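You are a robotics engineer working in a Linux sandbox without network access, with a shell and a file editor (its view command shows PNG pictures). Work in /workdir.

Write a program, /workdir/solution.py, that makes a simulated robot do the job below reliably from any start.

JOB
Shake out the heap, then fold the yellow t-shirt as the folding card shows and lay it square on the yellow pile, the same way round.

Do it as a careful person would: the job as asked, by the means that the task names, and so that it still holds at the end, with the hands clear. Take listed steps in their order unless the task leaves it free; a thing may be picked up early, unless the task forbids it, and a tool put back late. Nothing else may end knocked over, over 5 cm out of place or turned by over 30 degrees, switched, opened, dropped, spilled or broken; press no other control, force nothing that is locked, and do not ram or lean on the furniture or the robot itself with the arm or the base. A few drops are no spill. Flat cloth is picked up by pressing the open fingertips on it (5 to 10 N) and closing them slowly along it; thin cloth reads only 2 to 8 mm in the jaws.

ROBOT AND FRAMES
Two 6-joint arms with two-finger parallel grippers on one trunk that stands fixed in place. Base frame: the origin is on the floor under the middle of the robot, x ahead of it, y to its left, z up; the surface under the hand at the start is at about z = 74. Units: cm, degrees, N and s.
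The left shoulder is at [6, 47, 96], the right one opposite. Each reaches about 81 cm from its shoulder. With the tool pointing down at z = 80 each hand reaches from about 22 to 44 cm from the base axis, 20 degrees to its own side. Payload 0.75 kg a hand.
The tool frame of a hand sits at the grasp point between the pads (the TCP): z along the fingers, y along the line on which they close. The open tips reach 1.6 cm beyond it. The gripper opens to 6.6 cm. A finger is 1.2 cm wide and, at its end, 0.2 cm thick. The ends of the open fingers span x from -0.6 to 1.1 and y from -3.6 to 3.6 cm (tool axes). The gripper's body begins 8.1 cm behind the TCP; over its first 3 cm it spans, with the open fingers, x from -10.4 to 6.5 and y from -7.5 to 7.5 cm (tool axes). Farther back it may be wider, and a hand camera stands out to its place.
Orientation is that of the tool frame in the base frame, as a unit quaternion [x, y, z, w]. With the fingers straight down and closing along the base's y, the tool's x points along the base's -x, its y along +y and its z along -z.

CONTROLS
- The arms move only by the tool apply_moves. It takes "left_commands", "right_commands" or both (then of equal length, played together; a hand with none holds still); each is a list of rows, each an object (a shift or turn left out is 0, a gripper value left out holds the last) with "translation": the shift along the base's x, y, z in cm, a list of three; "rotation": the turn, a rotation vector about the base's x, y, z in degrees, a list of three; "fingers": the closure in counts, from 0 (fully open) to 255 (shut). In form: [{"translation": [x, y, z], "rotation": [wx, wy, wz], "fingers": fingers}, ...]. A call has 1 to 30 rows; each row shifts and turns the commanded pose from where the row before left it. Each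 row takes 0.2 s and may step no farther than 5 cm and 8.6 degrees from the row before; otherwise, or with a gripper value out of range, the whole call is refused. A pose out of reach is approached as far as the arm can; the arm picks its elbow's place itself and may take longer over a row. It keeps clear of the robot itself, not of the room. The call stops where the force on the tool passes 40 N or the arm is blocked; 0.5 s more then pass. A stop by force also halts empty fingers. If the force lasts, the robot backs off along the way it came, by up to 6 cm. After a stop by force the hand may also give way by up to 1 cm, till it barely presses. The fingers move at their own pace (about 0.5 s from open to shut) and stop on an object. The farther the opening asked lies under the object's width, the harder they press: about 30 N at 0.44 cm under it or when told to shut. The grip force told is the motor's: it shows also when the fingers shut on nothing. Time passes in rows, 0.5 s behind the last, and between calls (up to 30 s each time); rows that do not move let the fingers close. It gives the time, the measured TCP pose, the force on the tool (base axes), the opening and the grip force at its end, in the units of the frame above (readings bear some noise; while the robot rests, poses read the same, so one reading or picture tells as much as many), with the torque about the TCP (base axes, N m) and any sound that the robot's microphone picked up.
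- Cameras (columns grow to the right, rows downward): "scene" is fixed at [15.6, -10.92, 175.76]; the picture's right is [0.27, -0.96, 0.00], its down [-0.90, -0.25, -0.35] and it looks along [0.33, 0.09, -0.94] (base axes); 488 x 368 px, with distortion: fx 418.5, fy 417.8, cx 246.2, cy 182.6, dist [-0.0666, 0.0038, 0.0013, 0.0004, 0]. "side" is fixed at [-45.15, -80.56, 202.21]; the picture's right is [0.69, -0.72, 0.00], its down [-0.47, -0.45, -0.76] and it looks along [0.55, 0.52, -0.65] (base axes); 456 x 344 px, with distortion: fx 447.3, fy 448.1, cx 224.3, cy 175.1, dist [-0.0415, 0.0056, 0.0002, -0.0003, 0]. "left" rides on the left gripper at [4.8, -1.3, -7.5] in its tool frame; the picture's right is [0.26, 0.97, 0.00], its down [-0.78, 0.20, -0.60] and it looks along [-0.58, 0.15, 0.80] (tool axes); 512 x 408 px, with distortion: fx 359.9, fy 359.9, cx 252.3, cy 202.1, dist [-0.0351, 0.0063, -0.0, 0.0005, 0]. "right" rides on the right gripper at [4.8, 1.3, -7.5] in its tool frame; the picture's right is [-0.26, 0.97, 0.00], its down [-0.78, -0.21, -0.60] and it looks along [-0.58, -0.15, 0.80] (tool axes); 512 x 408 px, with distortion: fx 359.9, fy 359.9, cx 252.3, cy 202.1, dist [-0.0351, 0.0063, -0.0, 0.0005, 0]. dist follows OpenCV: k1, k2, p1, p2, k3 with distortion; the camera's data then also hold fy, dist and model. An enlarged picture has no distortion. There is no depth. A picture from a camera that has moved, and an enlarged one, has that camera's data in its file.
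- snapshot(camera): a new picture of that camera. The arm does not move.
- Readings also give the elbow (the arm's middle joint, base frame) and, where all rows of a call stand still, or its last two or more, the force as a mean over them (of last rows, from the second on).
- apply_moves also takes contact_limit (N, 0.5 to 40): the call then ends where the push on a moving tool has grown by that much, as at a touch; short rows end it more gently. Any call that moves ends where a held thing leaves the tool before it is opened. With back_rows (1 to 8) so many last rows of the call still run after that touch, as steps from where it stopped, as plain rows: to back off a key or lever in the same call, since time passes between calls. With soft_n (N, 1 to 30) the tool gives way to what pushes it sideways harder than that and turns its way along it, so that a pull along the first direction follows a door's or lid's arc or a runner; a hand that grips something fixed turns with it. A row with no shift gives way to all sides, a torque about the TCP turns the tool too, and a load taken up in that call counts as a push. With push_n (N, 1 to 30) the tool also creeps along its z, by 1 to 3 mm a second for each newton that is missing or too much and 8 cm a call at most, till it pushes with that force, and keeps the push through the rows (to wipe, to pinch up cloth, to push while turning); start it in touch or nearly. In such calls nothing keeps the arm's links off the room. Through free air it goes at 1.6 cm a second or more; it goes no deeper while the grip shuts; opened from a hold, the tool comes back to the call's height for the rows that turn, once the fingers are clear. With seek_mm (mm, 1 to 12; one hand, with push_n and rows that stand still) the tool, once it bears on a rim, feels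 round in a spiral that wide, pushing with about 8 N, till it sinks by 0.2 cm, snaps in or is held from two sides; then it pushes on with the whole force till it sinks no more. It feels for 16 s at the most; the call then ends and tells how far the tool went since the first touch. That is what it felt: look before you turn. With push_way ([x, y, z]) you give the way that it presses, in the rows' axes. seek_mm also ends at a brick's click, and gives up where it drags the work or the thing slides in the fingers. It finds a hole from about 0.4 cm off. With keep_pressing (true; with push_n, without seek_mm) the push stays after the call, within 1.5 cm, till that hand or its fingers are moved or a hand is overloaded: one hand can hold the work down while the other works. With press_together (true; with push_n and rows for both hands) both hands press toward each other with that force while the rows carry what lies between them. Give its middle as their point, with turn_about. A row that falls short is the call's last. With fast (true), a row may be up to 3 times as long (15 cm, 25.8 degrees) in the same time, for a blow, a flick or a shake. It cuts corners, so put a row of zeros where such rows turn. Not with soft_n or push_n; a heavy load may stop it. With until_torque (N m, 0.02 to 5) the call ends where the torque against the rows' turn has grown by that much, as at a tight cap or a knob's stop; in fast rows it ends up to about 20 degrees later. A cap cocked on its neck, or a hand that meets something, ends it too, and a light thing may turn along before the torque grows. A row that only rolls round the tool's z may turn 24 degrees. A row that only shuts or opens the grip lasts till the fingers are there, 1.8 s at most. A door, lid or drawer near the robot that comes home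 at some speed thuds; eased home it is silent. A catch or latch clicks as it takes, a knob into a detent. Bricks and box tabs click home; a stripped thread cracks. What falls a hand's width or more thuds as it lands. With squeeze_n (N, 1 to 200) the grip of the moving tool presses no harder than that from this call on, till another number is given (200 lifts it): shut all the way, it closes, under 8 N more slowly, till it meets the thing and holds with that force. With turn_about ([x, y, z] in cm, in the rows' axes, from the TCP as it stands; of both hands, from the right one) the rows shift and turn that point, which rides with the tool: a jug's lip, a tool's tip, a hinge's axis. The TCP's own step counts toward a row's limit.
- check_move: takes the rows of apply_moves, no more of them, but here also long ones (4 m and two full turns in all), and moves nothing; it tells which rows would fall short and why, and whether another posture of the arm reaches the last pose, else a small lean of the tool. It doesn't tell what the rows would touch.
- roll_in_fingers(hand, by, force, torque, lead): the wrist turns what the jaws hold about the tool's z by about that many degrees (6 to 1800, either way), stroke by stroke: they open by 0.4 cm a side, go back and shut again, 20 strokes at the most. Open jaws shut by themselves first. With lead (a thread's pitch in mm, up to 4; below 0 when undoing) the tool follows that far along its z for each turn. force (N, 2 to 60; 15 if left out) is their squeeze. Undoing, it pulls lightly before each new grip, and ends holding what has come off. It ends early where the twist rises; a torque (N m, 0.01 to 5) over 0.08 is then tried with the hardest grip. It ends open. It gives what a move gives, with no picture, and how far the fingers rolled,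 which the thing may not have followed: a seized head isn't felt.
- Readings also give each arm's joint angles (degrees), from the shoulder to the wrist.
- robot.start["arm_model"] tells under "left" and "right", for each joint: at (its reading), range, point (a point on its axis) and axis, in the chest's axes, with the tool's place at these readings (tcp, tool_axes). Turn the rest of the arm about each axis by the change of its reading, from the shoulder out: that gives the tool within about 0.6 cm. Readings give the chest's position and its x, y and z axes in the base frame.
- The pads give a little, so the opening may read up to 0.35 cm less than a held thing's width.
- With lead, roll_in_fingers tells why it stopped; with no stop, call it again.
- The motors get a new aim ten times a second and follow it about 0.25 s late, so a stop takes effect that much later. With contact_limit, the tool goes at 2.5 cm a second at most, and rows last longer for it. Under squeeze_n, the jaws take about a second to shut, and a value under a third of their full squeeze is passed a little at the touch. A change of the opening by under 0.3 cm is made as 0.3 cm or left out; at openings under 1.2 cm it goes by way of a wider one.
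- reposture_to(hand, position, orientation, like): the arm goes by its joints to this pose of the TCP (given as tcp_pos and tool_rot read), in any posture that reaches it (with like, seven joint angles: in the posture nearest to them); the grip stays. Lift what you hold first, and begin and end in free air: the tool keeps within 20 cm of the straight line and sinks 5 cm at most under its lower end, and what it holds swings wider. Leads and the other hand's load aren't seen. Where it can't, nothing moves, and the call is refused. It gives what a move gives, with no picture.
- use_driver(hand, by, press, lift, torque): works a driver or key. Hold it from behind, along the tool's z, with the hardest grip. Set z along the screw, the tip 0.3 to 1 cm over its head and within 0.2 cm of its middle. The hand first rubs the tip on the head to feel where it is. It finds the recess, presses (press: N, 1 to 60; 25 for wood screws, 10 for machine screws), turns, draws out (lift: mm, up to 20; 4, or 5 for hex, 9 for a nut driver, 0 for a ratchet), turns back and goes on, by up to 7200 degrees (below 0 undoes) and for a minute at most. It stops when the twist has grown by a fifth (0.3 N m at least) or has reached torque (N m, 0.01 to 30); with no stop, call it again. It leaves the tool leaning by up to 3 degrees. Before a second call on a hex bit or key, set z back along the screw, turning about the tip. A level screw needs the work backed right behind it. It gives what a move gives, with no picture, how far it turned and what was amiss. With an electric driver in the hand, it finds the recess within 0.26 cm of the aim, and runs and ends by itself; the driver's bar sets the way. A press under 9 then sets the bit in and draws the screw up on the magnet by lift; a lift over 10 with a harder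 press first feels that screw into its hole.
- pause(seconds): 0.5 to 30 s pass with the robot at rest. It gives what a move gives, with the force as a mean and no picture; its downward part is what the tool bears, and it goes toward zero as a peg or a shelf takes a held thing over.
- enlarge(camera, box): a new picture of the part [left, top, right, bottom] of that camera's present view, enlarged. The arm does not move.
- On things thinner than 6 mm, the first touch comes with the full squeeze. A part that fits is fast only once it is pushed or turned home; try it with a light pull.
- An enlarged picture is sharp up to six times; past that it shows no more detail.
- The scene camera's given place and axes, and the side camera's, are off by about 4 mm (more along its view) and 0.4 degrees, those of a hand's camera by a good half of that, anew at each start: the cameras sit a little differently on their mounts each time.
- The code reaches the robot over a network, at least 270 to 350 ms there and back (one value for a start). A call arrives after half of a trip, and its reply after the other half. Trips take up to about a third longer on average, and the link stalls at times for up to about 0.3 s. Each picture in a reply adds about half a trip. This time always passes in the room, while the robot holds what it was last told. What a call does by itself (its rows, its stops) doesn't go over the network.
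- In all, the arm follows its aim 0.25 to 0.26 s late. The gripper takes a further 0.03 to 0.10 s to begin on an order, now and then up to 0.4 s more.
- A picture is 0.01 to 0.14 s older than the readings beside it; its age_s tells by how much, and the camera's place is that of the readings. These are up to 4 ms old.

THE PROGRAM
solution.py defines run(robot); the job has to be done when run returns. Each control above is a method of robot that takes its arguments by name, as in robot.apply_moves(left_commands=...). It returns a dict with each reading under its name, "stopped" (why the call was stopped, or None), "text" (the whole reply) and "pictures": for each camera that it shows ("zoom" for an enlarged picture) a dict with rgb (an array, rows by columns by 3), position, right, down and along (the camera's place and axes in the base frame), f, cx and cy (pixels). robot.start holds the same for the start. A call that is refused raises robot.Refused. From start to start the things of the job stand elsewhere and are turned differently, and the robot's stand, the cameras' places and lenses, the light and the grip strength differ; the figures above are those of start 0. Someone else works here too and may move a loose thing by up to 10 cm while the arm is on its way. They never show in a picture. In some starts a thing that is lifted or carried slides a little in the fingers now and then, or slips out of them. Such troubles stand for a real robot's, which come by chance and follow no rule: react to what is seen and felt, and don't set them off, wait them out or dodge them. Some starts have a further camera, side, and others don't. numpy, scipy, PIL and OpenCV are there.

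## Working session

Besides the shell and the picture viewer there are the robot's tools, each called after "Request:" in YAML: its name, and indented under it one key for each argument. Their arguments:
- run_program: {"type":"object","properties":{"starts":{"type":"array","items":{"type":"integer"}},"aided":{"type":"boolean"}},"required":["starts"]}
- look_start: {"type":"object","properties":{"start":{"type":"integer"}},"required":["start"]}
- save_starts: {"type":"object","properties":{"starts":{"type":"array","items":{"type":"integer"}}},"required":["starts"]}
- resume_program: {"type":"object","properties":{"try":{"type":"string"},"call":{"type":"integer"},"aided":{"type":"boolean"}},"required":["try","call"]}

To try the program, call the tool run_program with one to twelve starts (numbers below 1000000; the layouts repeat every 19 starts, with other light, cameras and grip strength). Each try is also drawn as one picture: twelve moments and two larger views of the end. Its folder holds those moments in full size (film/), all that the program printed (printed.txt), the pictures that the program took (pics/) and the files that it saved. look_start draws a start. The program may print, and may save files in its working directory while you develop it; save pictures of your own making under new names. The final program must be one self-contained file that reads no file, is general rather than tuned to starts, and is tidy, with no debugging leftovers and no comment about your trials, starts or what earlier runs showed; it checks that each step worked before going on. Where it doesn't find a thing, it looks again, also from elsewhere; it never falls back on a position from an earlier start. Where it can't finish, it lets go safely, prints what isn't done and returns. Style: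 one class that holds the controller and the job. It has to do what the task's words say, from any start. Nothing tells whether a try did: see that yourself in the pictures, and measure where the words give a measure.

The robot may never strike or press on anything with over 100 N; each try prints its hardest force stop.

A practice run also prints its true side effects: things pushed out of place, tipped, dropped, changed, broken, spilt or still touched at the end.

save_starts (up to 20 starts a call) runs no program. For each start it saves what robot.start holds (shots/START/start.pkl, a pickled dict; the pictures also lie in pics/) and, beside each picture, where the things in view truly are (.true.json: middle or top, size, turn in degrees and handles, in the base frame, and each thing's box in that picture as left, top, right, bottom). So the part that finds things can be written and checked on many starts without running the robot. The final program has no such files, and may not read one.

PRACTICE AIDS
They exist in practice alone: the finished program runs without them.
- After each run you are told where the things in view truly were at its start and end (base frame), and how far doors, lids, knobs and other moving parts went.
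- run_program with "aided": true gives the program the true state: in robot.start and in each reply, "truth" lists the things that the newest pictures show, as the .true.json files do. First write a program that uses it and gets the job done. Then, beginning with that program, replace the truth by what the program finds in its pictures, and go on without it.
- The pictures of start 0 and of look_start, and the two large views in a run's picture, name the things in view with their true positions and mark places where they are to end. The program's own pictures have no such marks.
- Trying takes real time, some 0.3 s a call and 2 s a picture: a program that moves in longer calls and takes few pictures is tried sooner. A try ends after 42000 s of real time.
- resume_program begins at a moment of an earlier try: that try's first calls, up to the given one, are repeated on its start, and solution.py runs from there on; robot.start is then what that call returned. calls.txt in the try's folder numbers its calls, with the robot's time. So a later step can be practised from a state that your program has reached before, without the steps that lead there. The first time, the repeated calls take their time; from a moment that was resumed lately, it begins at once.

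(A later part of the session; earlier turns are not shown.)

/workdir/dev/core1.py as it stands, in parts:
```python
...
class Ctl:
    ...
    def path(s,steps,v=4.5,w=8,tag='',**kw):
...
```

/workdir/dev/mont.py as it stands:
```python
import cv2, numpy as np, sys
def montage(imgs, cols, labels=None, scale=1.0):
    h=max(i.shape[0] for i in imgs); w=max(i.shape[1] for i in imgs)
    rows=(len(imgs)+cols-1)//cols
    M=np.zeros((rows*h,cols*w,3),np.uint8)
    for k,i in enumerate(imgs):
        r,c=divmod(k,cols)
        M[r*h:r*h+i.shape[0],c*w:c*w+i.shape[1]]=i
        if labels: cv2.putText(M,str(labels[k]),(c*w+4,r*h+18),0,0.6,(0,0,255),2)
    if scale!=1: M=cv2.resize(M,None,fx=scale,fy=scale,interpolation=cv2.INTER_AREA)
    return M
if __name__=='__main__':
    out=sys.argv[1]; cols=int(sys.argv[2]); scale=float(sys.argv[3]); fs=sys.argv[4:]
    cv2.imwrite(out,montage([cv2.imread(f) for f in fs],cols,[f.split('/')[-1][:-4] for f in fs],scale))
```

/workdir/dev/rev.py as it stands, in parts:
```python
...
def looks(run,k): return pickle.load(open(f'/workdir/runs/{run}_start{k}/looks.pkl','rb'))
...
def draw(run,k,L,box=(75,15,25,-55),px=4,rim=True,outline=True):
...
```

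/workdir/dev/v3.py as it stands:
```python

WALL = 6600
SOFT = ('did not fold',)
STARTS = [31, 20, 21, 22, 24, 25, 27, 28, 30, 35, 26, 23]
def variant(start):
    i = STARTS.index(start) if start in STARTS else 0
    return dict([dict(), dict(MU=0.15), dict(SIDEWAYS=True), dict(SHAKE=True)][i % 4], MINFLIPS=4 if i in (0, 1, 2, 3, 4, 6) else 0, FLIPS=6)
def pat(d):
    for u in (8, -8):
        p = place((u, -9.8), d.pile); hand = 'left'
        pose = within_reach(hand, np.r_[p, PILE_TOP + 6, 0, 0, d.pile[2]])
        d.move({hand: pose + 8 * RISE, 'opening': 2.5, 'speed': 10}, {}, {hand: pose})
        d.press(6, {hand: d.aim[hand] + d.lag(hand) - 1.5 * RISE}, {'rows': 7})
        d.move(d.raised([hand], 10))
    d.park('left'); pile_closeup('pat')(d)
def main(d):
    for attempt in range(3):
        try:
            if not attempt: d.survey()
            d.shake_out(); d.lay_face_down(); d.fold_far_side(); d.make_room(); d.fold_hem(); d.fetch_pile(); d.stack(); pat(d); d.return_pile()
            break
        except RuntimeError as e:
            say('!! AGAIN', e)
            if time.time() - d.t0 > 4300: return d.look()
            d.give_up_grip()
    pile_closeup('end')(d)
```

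```bash
cd /workdir; for k in 31 20 21 22 24 25 27 28 30 35 26 23; do echo "--- $k $(head -1 runs/040_start$k/log.txt | cut -c9-)"; grep -E '^== (take_loose|hang_and_trail|spread|fold|stack|end|give)|!!|ready|Error' runs/040_start$k/log.txt | grep -v AGAIN | sed -e 's/ call [0-9]* wall / /; s/ t [0-9.]*$//; s/ truth.*//; s/ area [0-9]*//' | cut -c1-110 | tr '\n' ';' | sed 's/== //g; s/  */ /g' | cut -c1-1100; echo; done
```

```text
--- 31 {'MINFLIPS': 4, 'FLIPS': 6}
take_loose_corner 72;hang_and_trail 486;spread_out 1577; ready False flip 1 purple 0.0 misfit [1.7, 12.0, 13.7, 15.1, -0.7, -11.9] [30.9, -20.7, -101.6];!! EXPECT the shirt does not lie open;give_up_grip 2686;take_loose_corner 2689;hang_and_trail 2792;!! EXPECT a part of the shirt is out of reach;give_up_grip 3664;take_loose_corner 3882;hang_and_trail 4101;hang_and_trail 5392;spread_out 6130; ready False flip 1 purple 0.0 misfit [0.3, 0.8, 1.2, 3.2, -0.8, -0.8] [39.9, -19.0, -88.3];!! TIME UP;end 6609;

--- 20 {'MU': 0.15, 'MINFLIPS': 4, 'FLIPS': 6}
take_loose_corner 61;hang_and_trail 312;spread_out 1508;!! EXPECT the shirt does not lie open;give_up_grip 2086;take_loose_corner 2088;!! EXPECT a part of the shirt is out of reach;give_up_grip 2090;take_loose_corner 2092;!! EXPECT a part of the shirt is out of reach;give_up_grip 2094;end 2099;

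--- 21 {'SIDEWAYS': True, 'MINFLIPS': 4, 'FLIPS': 6}
take_loose_corner 74;hang_and_trail 371;hang_and_trail 1957;spread_out 3154;!! EXPECT the shirt does not lie open;give_up_grip 3661;take_loose_corner 3665;hang_and_trail 3729;spread_out 4868;!! EXPECT the shirt does not lie open;end 5506;

--- 22 {'SHAKE': True, 'MINFLIPS': 4, 'FLIPS': 6}
take_loose_corner 74;hang_and_trail 264;spread_out 1329; ready True flip 1 purple 3.1 misfit [0.4, 0.9, 1.2, 2.5, -1.5, 0.4] [35.1, -27.9, -87.8]; ready False flip 2 purple 0.0 misfit [0.2, 0.5, 0.7, 1.2, -0.7, 0.5] [34.0, -30.1, -85.8]; ready False flip 3 purple 8.1 misfit [0.3, 0.6, 0.8, 1.6, -0.3, -0.7] [36.6, -28.9, -84.3]; ready True flip 4 purple 0.0 misfit [0.2, 0.4, 0.6, 1.0, -0.3, -0.6] [36.3, -29.3, -84.3];fold_far_side 4358;fold_hem 4673;stack 5088;end 5711;

--- 24 {'MINFLIPS': 4, 'FLIPS': 6}
take_loose_corner 84;hang_and_trail 311;spread_out 1522; ready False flip 1 purple 6.2 misfit [0.2, 0.6, 1.4, 1.8, -0.1, -1.4] [36.9, -25.7, -88.2]; ready True flip 2 purple 0.0 misfit [0.3, 0.5, 0.9, 1.6, -0.4, -0.6] [36.7, -26.5, -87.3]; ready True flip 3 purple 14.8 misfit [0.2, 0.7, 1.1, 1.5, -0.3, -1.0] [37.0, -25.6, -88.3];!! EXPECT the shirt does not lie open;give_up_grip 3633;take_loose_corner 3881;hang_and_trail 3967;hang_and_trail 5671;hang_and_trail 6287;!! EXPECT a part of the shirt is out of reach;end 6422;

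--- 25 {'MU': 0.15, 'MINFLIPS': 0, 'FLIPS': 6}
take_loose_corner 68;hang_and_trail 333;hang_and_trail 2202;hang_and_trail 3688;end 4765;

--- 27 {'SIDEWAYS': True, 'MINFLIPS': 4, 'FLIPS': 6}
take_loose_corner 62;hang_and_trail 291;spread_out 1313;!! EXPECT the shirt does not lie open;give_up_grip 1981;take_loose_corner 2072;hang_and_trail 2238;spread_out 3594; ready False flip 1 purple 2.7 misfit [0.4, 2.5, 3.7, 4.8, -0.3, -1.4] [34.2, -30.2, -94.5]; ready True flip 2 purple 0.0 misfit [0.2, 0.3, 0.6, 1.2, -0.1, -0.1] [35.2, -30.5, -95.4];fold_far_side 5189;fold_hem 5514;stack 6020;end 6589;

--- 28 {'SHAKE': True, 'MINFLIPS': 0, 'FLIPS': 6}
take_loose_corner 83;hang_and_trail 179;spread_out 1338; ready True flip 1 purple 5.6 misfit [0.1, 0.4, 0.8, 1.5, -0.0, 0.3] [37.4, -34.0, -90.8]; ready False flip 2 purple 0.0 misfit [0.3, 0.5, 0.8, 1.3, -0.6, -0.0] [37.9, -34.5, -90.5]; ready True flip 3 purple 1.9 misfit [0.2, 0.5, 0.7, 1.0, -0.3, -0.4] [37.5, -33.8, -91.5]; ready True flip 4 purple 0.0 misfit [0.3, 0.4, 0.6, 0.9, -0.3, -0.1] [37.8, -34.2, -90.3];fold_far_side 4319;fold_hem 4638;!! EXPECT a part of the shirt is out of reach;end 5583;

--- 30 {'MINFLIPS': 0, 'FLIPS': 6}
take_loose_corner 65;hang_and_trail 597;!! EXPECT a part of the shirt is out of reach;give_up_grip 895;take_loose_corner 1107;!! EXPECT a part of the shirt is out of reach;give_up_grip 1108;take_loose_corner 1110;!! EXPECT a part of the shirt is out of reach;give_up_grip 1112;end 1117;

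--- 35 {'MU': 0.15, 'MINFLIPS': 0, 'FLIPS': 6}
take_loose_corner 66;hang_and_trail 475;spread_out 1629; ready True flip 1 purple 6.8 misfit [0.3, 0.7, 1.1, 1.4, 0.2, -0.9] [36.3, -25.4, -89.8]; ready False flip 2 purple 0.0 misfit [0.3, 0.7, 1.0, 2.3, -0.3, -0.6] [34.4, -26.8, -99.1]; ready False flip 3 purple 8.3 misfit [0.3, 1.2, 1.5, 2.1, -0.2, -1.0] [34.7, -25.0, -90.8]; ready False flip 4 purple 0.0 misfit [0.3, 1.6, 1.9, 3.2, -0.4, -1.5] [34.7, -27.1, -89.5]; ready False flip 5 purple 3.5 misfit [0.6, 1.5, 2.8, 8.2, -0.4, -0.6] [31.4, -25.0, -94.7]; ready False flip 6 purple 0.0 misfit [0.6, 1.4, 1.7, 2.4, -0.7, -1.7] [34.0, -26.4, -89.3];end 4930;

--- 26 {'SIDEWAYS': True, 'MINFLIPS': 0, 'FLIPS': 6}
take_loose_corner 64;hang_and_trail 541;spread_out 1714; ready False flip 1 purple 1.8 misfit [0.2, 0.6, 0.9, 1.5, 0.0, -0.8] [39.8, -21.5, -94.4]; ready False flip 2 purple 0.0 misfit [0.2, 0.6, 0.8, 1.4, -0.3, -0.3] [39.0, -22.6, -97.5]; ready False flip 3 purple 5.6 misfit [0.2, 0.5, 1.0, 1.4, -0.5, -1.2] [39.7, -22.0, -95.8]; ready False flip 4 purple 0.0 misfit [0.1, 0.3, 0.8, 1.0, -0.2, -1.0] [39.0, -23.0, -95.8]; ready False flip 5 purple 2.2 misfit [0.3, 0.6, 0.8, 1.3, -0.0, -0.1] [38.1, -21.5, -95.0]; ready False flip 6 purple 0.0 misfit [0.1, 0.6, 0.9, 2.1, -0.6, -0.9] [38.5, -22.5, -96.4];end 5625;

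--- 23 {'SHAKE': True, 'MINFLIPS': 0, 'FLIPS': 6}
give_up_grip 3;take_loose_corner 5;!! Traceback (most recent call last):;TypeError: unsupported operand type(s) for +: 'NoneType' and 'float';end 6;
```

```bash
cd /workdir; cat > tmp/flips.py <<'E'
import sys; sys.path.insert(0,'/workdir/dev')
from rev import *
ims=[];lab=[]; run=sys.argv[1]; n=int(sys.argv[2])
for k in map(int,sys.argv[3:]):
    Ls=[L for L in looks(run,k) if re.search('spread|turn_over',L['name']) and not L['held']][:n]
    for L in Ls: ims.append(draw(run,k,L,box=(70,17,18,-50),px=float(os.environ.get('PX',3.7)),rim=False,outline=False)); lab.append(f"{k} {L['name'][:5]}")
    while len(ims)%n: ims.append(ims[-1]*0); lab.append('')
cv2.imwrite('/workdir/tmp/a.png',montage(ims,n,lab,1))
E
python tmp/flips.py 040 6 31 24 27 22 26 35 28
```

```text
(no output)
```

View /workdir/tmp/a.png

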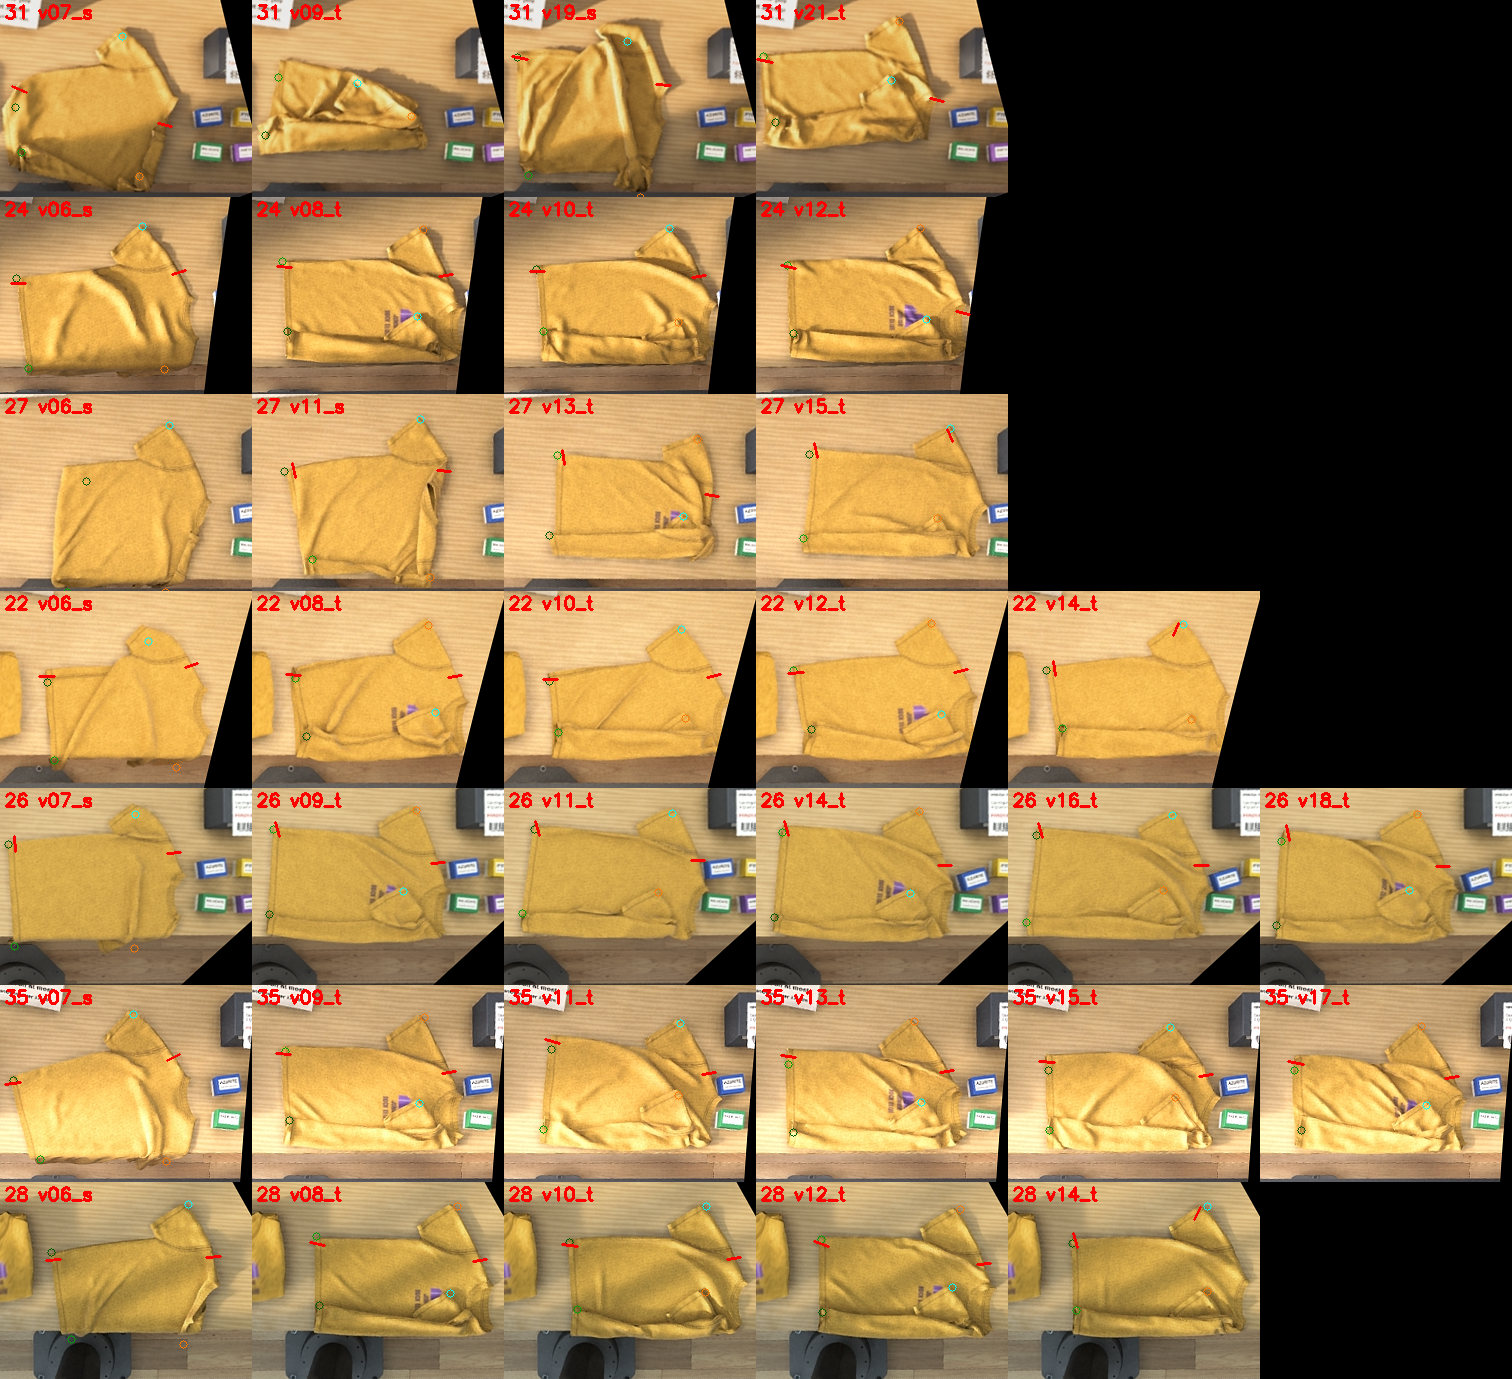

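```bash
cd /workdir; cat > tmp/seq.py <<'E'
import sys; sys.path.insert(0,'/workdir/dev')
from rev import *
ims=[];lab=[]; run=sys.argv[1]; n=int(sys.argv[2]); pat=sys.argv[3]
for k in map(int,sys.argv[4:]):
    Ls=[L for L in looks(run,k) if re.search(pat,L['name']) and len(L['held'])<2]
    for L in Ls: ims.append(draw(run,k,L,box=(72,12,26,-54),px=float(os.environ.get('PX',2.7)),rim=False,outline=False)); lab.append(f"{k} {L['name'][:3]} {L['name'][-5:]}")
    while len(ims)%n: ims.append(ims[-1]*0); lab.append('')
cv2.imwrite('/workdir/tmp/a.png',montage(ims,n,lab,1))
E
python tmp/seq.py 040 7 'loose|trail|drape|spread' 31 20 21 25 30; cat runs/040_start23/log.txt | head -20 | cut -c1-200
```

```text
variant {'SHAKE': True, 'MINFLIPS': 0, 'FLIPS': 6}
== survey call 0 wall 0 t 0.0
[1] survey 6r wall 1 t 2.0  left joints allow a turn about the tool's z of: [170.0, -170.0] | right joints allow a turn about the tool's z of: [170.0, -170.0]
     l [19.7, 61.7, 104.1, 0.4, -0.3, 47.0] err [-0.3, -0.3, 0.1] F [-0.8, -0.8, -1.9] w 6.59 q [-47, -30, 0, 119, 0, 91, 0]
     r [19.8, -64.9, 104.7, 0.6, 0.9, -53.9] err [-0.2, 1.1, 0.7] F [-1.2, 0.7, -1.5] w 6.59 q [-53, -25, 0, 114, 1, 92, 0]
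  look v01_survey 2 T [[40.6, -8.1, 74.1], [36.9, -2.3, 74.1], [42.3, 8.4, 74.1], [43.6, -0.1, 74.1]] neck [41.7, -0.6, 81.6] open 0.17 top 84.3 pile None
!! AGAIN the yellow pile is not to be seen
== give_up_grip call 2 wall 3 t 2.0
[3] give_up_grip 6r wall 5 t 4.9  left joints allow a turn about the tool's z of: [170.0, -170.0] | right joints allow a turn about the tool's z of: [170.0, -170.0]
     l [19.9, 61.8, 113.8, 0.8, -0.3, 46.8] err [-0.1, -0.2, 0.3] F [-0.7, -1.4, -2.1] w 3.2 q [-48, -27, 0, 97, 1, 109, -1]
     r [19.9, -65.6, 113.7, 0.7, 0.9, -53.7] err [0.2, -0.7, -0.5] F [-0.7, 1.2, -1.8] w 3.2 q [-54, -21, 0, 93, 1, 108, 0]
[4] give_up_grip 2r wall 5 t 6.1  left joints allow a turn about the tool's z of: [170.0, -170.0] | right joints allow a turn about the tool's z of: [170.0, -170.0]
     l [19.9, 61.9, 104.6, 0.7, -0.2, 47.0] err [-0.1, -0.1, 0.6] F [1.7, 0.5, 0.2] w 3.2 q [-48, -30, 0, 118, 1, 92, -1]
     r [20.4, -66.9, 103.9, 0.3, -0.0, -54.0] err [0.4, -0.9, -0.1] F [1.9, -2.8, 0.4] w 3.2 q [-54, -22, 0, 113, 0, 89, 0]
== take_loose_corner call 4 wall 5 t 6.1
  look v02_take_loose_corner 5 T [[40.6, -8.1, 74.1], [36.9, -2.3, 74.1], [42.3, 8.4, 74.1], [43.6, -0.1, 74.1]] neck [41.7, -0.6, 81.6] open 0.17 top 84.3 pile None
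  sleeve None 0.05
!! Traceback (most recent call last):
  File "solution.py", line 1423, in run
    try: main(d)
```

View /workdir/tmp/a.png

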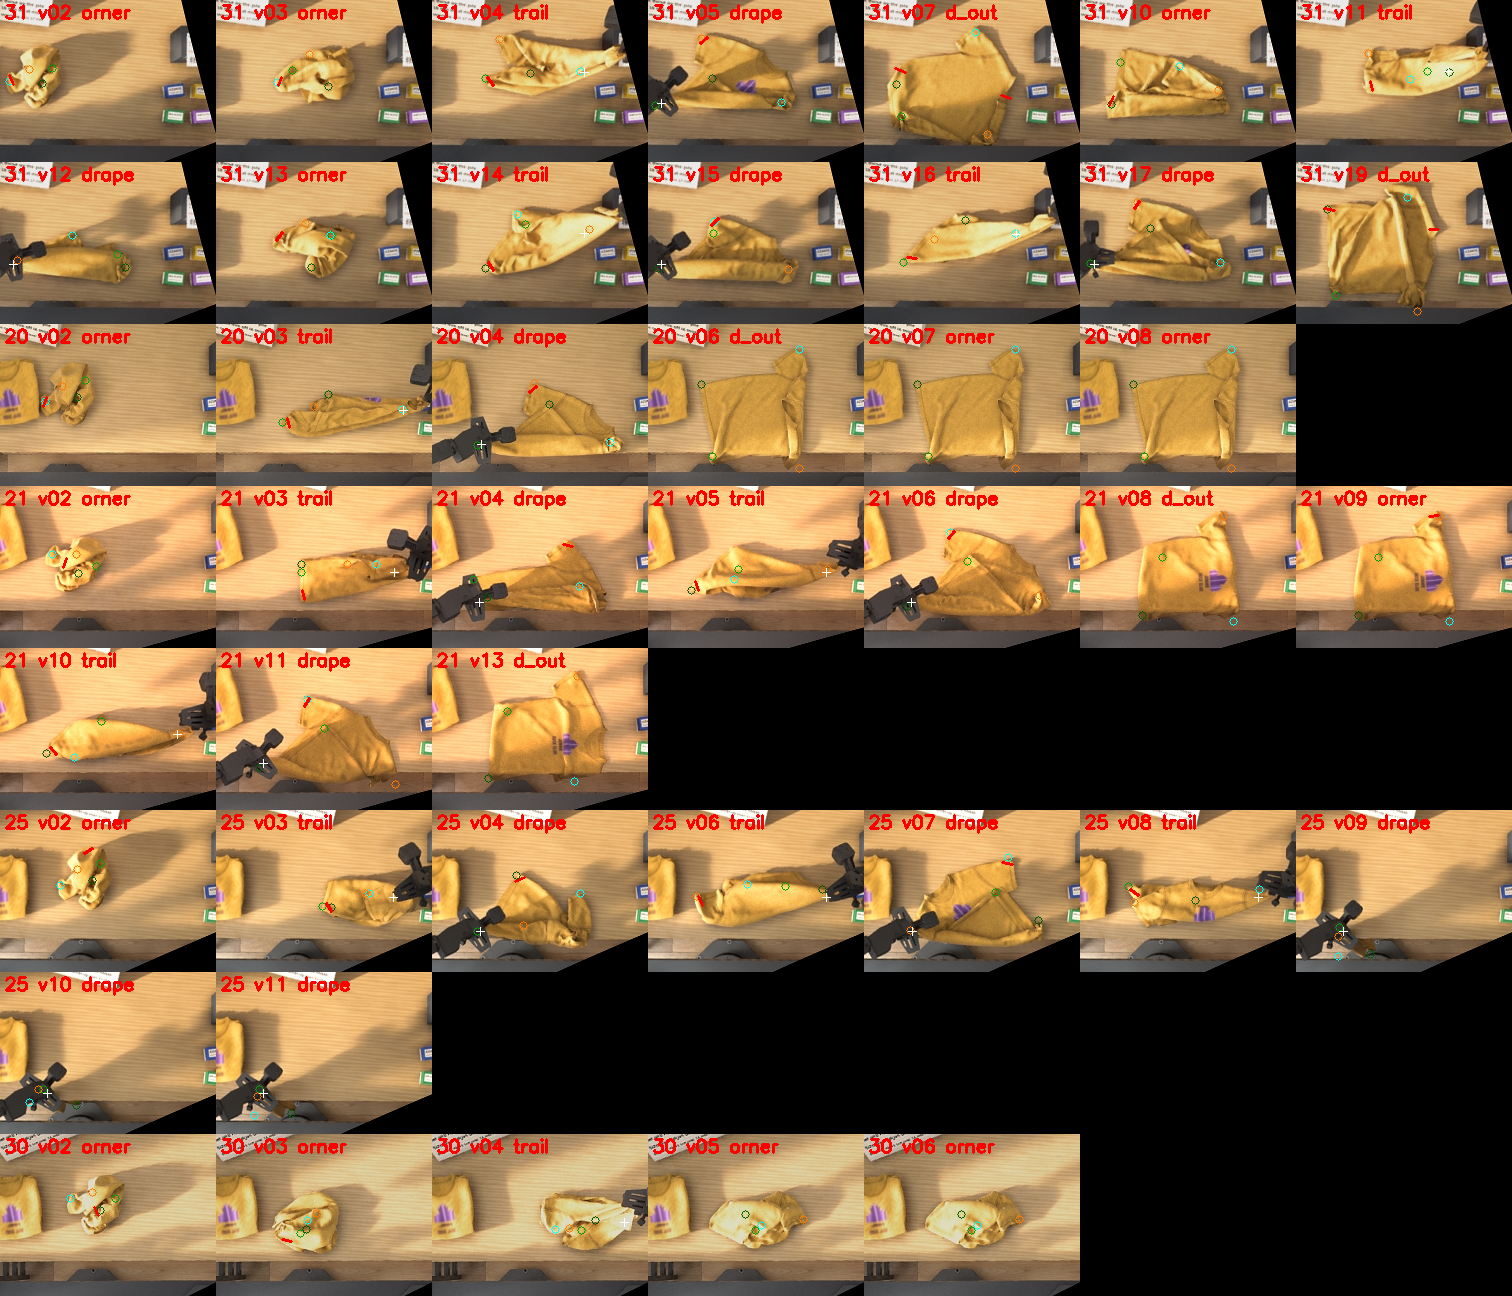

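```bash
cd /workdir; for k in 22 27 28; do echo "--- $k"; awk '/== fold_far/{f=1} f' runs/040_start$k/log.txt | grep -E '^==|!!|widths|pinch|line|ends|push \[|match|needed|  at ' | cut -c1-170; done; grep -h AGAIN runs/040_start{24,25,35,26}/log.txt
```

```text
--- 22
== fold_far_side call 137 wall 4358 t 277.0
  line -1 [8.4, 11.0] 1.3 {}
  pinch {'left': [47.3, 5.4, 74.0, -3.2, -6.5, -82.2], 'right': [59.8, -27.2, 74.0, 0.0, 0.0, 66.9]} [3.9, 3.5]
  widths [0.28, 0.4] {'left': [1.1, 0.1], 'right': [0.3, 0.0]} gap 34.7
  line 1 [10.3, 8.2] 0.3 {'right': [-1.7, 0.2], 'left': [9.7, -34.2]}
  line 1 [11.4, 8.6] 0.3 {}
== make_room call 146 wall 4673 t 295.2
== fold_hem call 146 wall 4673 t 295.2
  pinch {'left': [41.9, 4.5, 74.0, -10.0, -7.0, 0.1], 'right': [27.2, 3.0, 74.0, 6.4, -6.7, 3.0]} [4.0, 4.0]
  widths [0.47, 0.47] {'left': [0.1, -0.2], 'right': [-0.1, 0.5]} gap 14.9
  needed [2.3, 28.0] height 19.8
  match [38.6, -1.3, -84.3] -> [37.7, -4.4, -88.3]
  ends [-14.2, 12.4] sides [-9.4, 9.7]
== fetch_pile call 155 wall 5080 t 315.2
  push [182.5, 3.5, 0.0, 24.0] left [56.1, 23.8, 75.1, -8.0, -0.3, 2.5]
== stack call 159 wall 5088 t 324.2
  ends [-14.2, 12.4] sides [-9.4, 9.7]
  pinch {'left': [32.2, -10.0, 74.0, 21.6, -7.2, -47.3], 'right': [43.0, -9.7, 74.0, -5.7, 5.6, 45.3]} [6.4, 6.4]
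  widths [0.28, 0.34] {'left': [0.0, -0.5], 'right': [0.2, 0.2]} gap 11.0
  pinch {'left': [32.2, -9.8, 74.0, 21.7, -7.2, -47.2], 'right': [43.0, -9.5, 74.0, -5.7, 5.6, 45.4]} [6.4, 6.4]
  widths [0.0, 0.22] {'left': [-0.5, -0.4], 'right': [0.0, 0.1]} gap 11.3
  pinch {'left': [32.2, -9.6, 74.0, 23.8, -6.2, -41.1], 'right': [43.0, -9.3, 74.0, -5.7, 5.6, 45.6]} [6.4, 6.4]
  widths [0.0, 0.0] {'left': [-1.3, -0.7], 'right': [-0.1, 0.2]} gap 12.0
  pinch {'left': [32.2, -9.4, 74.0, 22.0, -6.0, -44.1], 'right': [43.0, -9.1, 74.0, -5.7, 5.6, 45.7]} [6.4, 6.4]
  widths [0.0, 0.0] {'left': [-1.2, -0.4], 'right': [-0.6, 0.5]} gap 11.4
!! AGAIN the fingers did not catch the cloth
== end call 180 wall 5711 t 372.0
--- 27
== fold_far_side call 127 wall 5189 t 275.4
  line -1 [11.1, 9.0] 0.9 {}
  pinch {'left': [52.9, 1.5, 74.0, 3.1, -34.1, -78.1], 'right': [59.0, -34.4, 74.0, 0.0, -0.0, -66.7]} [3.9, 3.5]
  widths [0.36, 0.37] {'left': [0.7, 0.2], 'right': [0.0, 0.1]} gap 36.4
  line 1 [9.8, 9.7] 0.3 {'right': [1.0, 2.1], 'left': [4.8, -34.0]}
  line 1 [9.4, 10.0] 0.2 {}
== make_room call 136 wall 5514 t 295.8
== fold_hem call 136 wall 5514 t 295.8
  pinch {'left': [45.5, 1.6, 74.0, 1.0, -7.2, -8.0], 'right': [29.7, 3.0, 74.0, 10.1, -6.9, 0.7]} [4.0, 4.0]
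  widths [0.23, 0.23] {'left': [0.2, -0.2], 'right': [-0.1, 0.4]} gap 16.2
  pinch {'left': [45.5, 1.2, 74.0, 2.6, -7.6, -11.2], 'right': [29.7, 2.6, 74.0, 11.3, -8.1, -5.5]} [4.4, 4.4]
  widths [0.24, 0.44] {'left': [0.2, -0.3], 'right': [-0.0, 0.5]} gap 16.3
  pinch {'left': [45.4, 0.8, 74.0, -4.8, -14.9, -134.5]} [4.8]
  widths [0.28] {'left': [0.2, -0.3]} gap 16.2
  needed [3.4, 26.6] height 20.1
  match [38.6, -3.9, -95.4] -> [39.8, -5.8, -101.4]
  ends [-16.0, 11.8] sides [-8.8, 10.3]
== fetch_pile call 155 wall 6001 t 342.6
  push [279.5, 9.5, -12.0, 24.0] left [45.0, 45.5, 75.1, 2.0, -11.8, 99.5]
  push [175.5, 6.5, 0.0, 24.0] left [60.0, 22.2, 75.1, 8.0, -0.6, -4.5]
== stack call 163 wall 6020 t 360.8
  ends [-15.9, 11.8] sides [-8.8, 10.3]
  pinch {'left': [35.6, -9.5, 74.0, 18.6, -9.9, -59.4], 'right': [45.5, -11.5, 74.0, -4.3, 6.7, 32.9]} [6.4, 6.4]
  widths [0.62, 0.37] {'left': [-0.0, -0.6], 'right': [-0.1, 0.3]} gap 10.0
  pinch {'right': [45.6, -11.3, 74.0, -4.4, 6.7, 33.0]} [6.4]
  widths [0.29] {'right': [-0.1, 0.2]} gap 9.9
  pinch {'right': [45.6, -11.1, 74.0, -4.4, 6.7, 33.2]} [6.4]
  widths [0.16] {'right': [-0.2, 0.1]} gap 9.8
  pinch {'right': [45.6, -11.0, 74.0, -4.4, 6.7, 33.3]} [6.4]
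  widths [0.0] {'right': [0.7, -1.0]} gap 10.9
!! AGAIN the fingers did not catch the cloth
== end call 184 wall 6589 t 406.6
--- 28
== fold_far_side call 141 wall 4319 t 285.3
  line -1 [9.0, 8.8] 0.7 {}
  pinch {'left': [52.4, -0.6, 74.0, 6.8, -37.6, -73.7], 'right': [61.6, -33.0, 74.0, 0.0, 0.0, 60.7]} [3.9, 3.5]
  widths [0.22, 0.35] {'left': [1.2, 0.3], 'right': [0.1, 0.0]} gap 33.7
  line 1 [12.0, 11.1] 0.2 {'right': [2.1, -1.1], 'left': [8.9, -35.0]}
  line 1 [11.9, 11.0] 0.2 {}
== make_room call 150 wall 4626 t 305.0
  push [91.0, 6.5, 0.0, 24.0] left [49.6, 6.0, 75.1, 0.1, -8.0, -89.0]
== fold_hem call 154 wall 4638 t 314.9
  pinch {'left': [47.7, -0.8, 74.0, 14.4, -9.9, -10.9], 'right': [31.1, -1.8, 74.0, 3.2, -7.4, 173.9]} [4.0, 4.0]
  widths [0.24, 0.62] {'left': [0.1, -0.6], 'right': [-0.3, 0.2]} gap 17.1
  pinch {'left': [47.7, -1.2, 74.0, 15.7, -11.2, -14.1]} [4.4]
  widths [0.08] {'left': [0.2, -0.5]} gap 17.2
  pinch {'left': [47.7, -1.6, 74.0, 15.7, -11.2, -14.4]} [4.8]
  widths [0.0] {'left': [0.3, -0.0]} gap 17.2
!! EXPECT a part of the shirt is out of reach
!! AGAIN a part of the shirt is out of reach
== end call 170 wall 5583 t 351.4
!! AGAIN the shirt does not lie open
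!! AGAIN a part of the shirt is out of reach
!! AGAIN the shirt is not to be seen
!! AGAIN the shirt did not come to lie flat
!! AGAIN the shirt did not come to lie flat
```

```bash
cd /workdir; cat > tmp/a.py <<'E'
import sys; sys.path.insert(0,'/workdir/dev')
from rev import *
ims=[];lab=[]
for k in [22,27,28]:
    Ls=[L for L in looks('040',k) if re.search('fold|stack|room|start',L['name'])][:8]
    for L in Ls: ims.append(draw('040',k,L,box=(64,18,26,-50),px=4.9,rim=False,outline=False)); lab.append(f"{k} {L['name']}")
    while len(ims)%4: ims.append(ims[-1]*0); lab.append('')
cv2.imwrite('/workdir/tmp/a.png',montage(ims,4,lab,1))
E
python tmp/a.py
```

```text
(no output)
```

```bash
cd /workdir; ls; ls dev src tmp | head -150; wc -l src/*.py dev/v3.py dev/wrap.py
```

```text
__pycache__
dev
pics
runs
shots
solution.py
src
start0
tmp
dev:
_e.py
a_base_v2.py
a_base_v3a.py
b.sh
b_job_v2.py
b_job_v2b.py
b_job_v3a.py
build.sh
core0.py
core1.py
core2.py
e1.py
e10s.py
e2.py
e2s.py
e3.py
e3s.py
e4.py
e4s.py
e5.py
e5s.py
e6.py
e6s.py
e7.py
e7s.py
e8.py
e8s.py
e9s.py
geo.py
mock.py
mock2.py
mock3.py
mont.py
off.py
pinches.py
rev.py
see0.py
show.py
stereo.py
v1.py
v2.py
v3.py
wrap.py
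wrap_v2.py
x.py

src:
a_base.py
b_job.py

tmp:
a.png
a.py
b.png
b.py
b_job_012.py
cal.py
d008.pkl
deck.py
diag.png
e.py
err0.txt
err1.txt
err17.txt
err2.txt
err3.txt
err4.txt
err5.txt
err8.txt
err9.txt
fit.py
flips.py
hv.py
line.png
log.txt
m1.png
m2.png
m5.py
mock
r1.py
r2.py
r3.py
scene.png
seq.py
side.png
sl.pkl
sl.py
t1.py
t2.py
t3.py
t4.py
t5.py
t6.py
tips.pkl
  491 src/a_base.py
  804 src/b_job.py
   26 dev/v3.py
  132 dev/wrap.py
 1453 total
```

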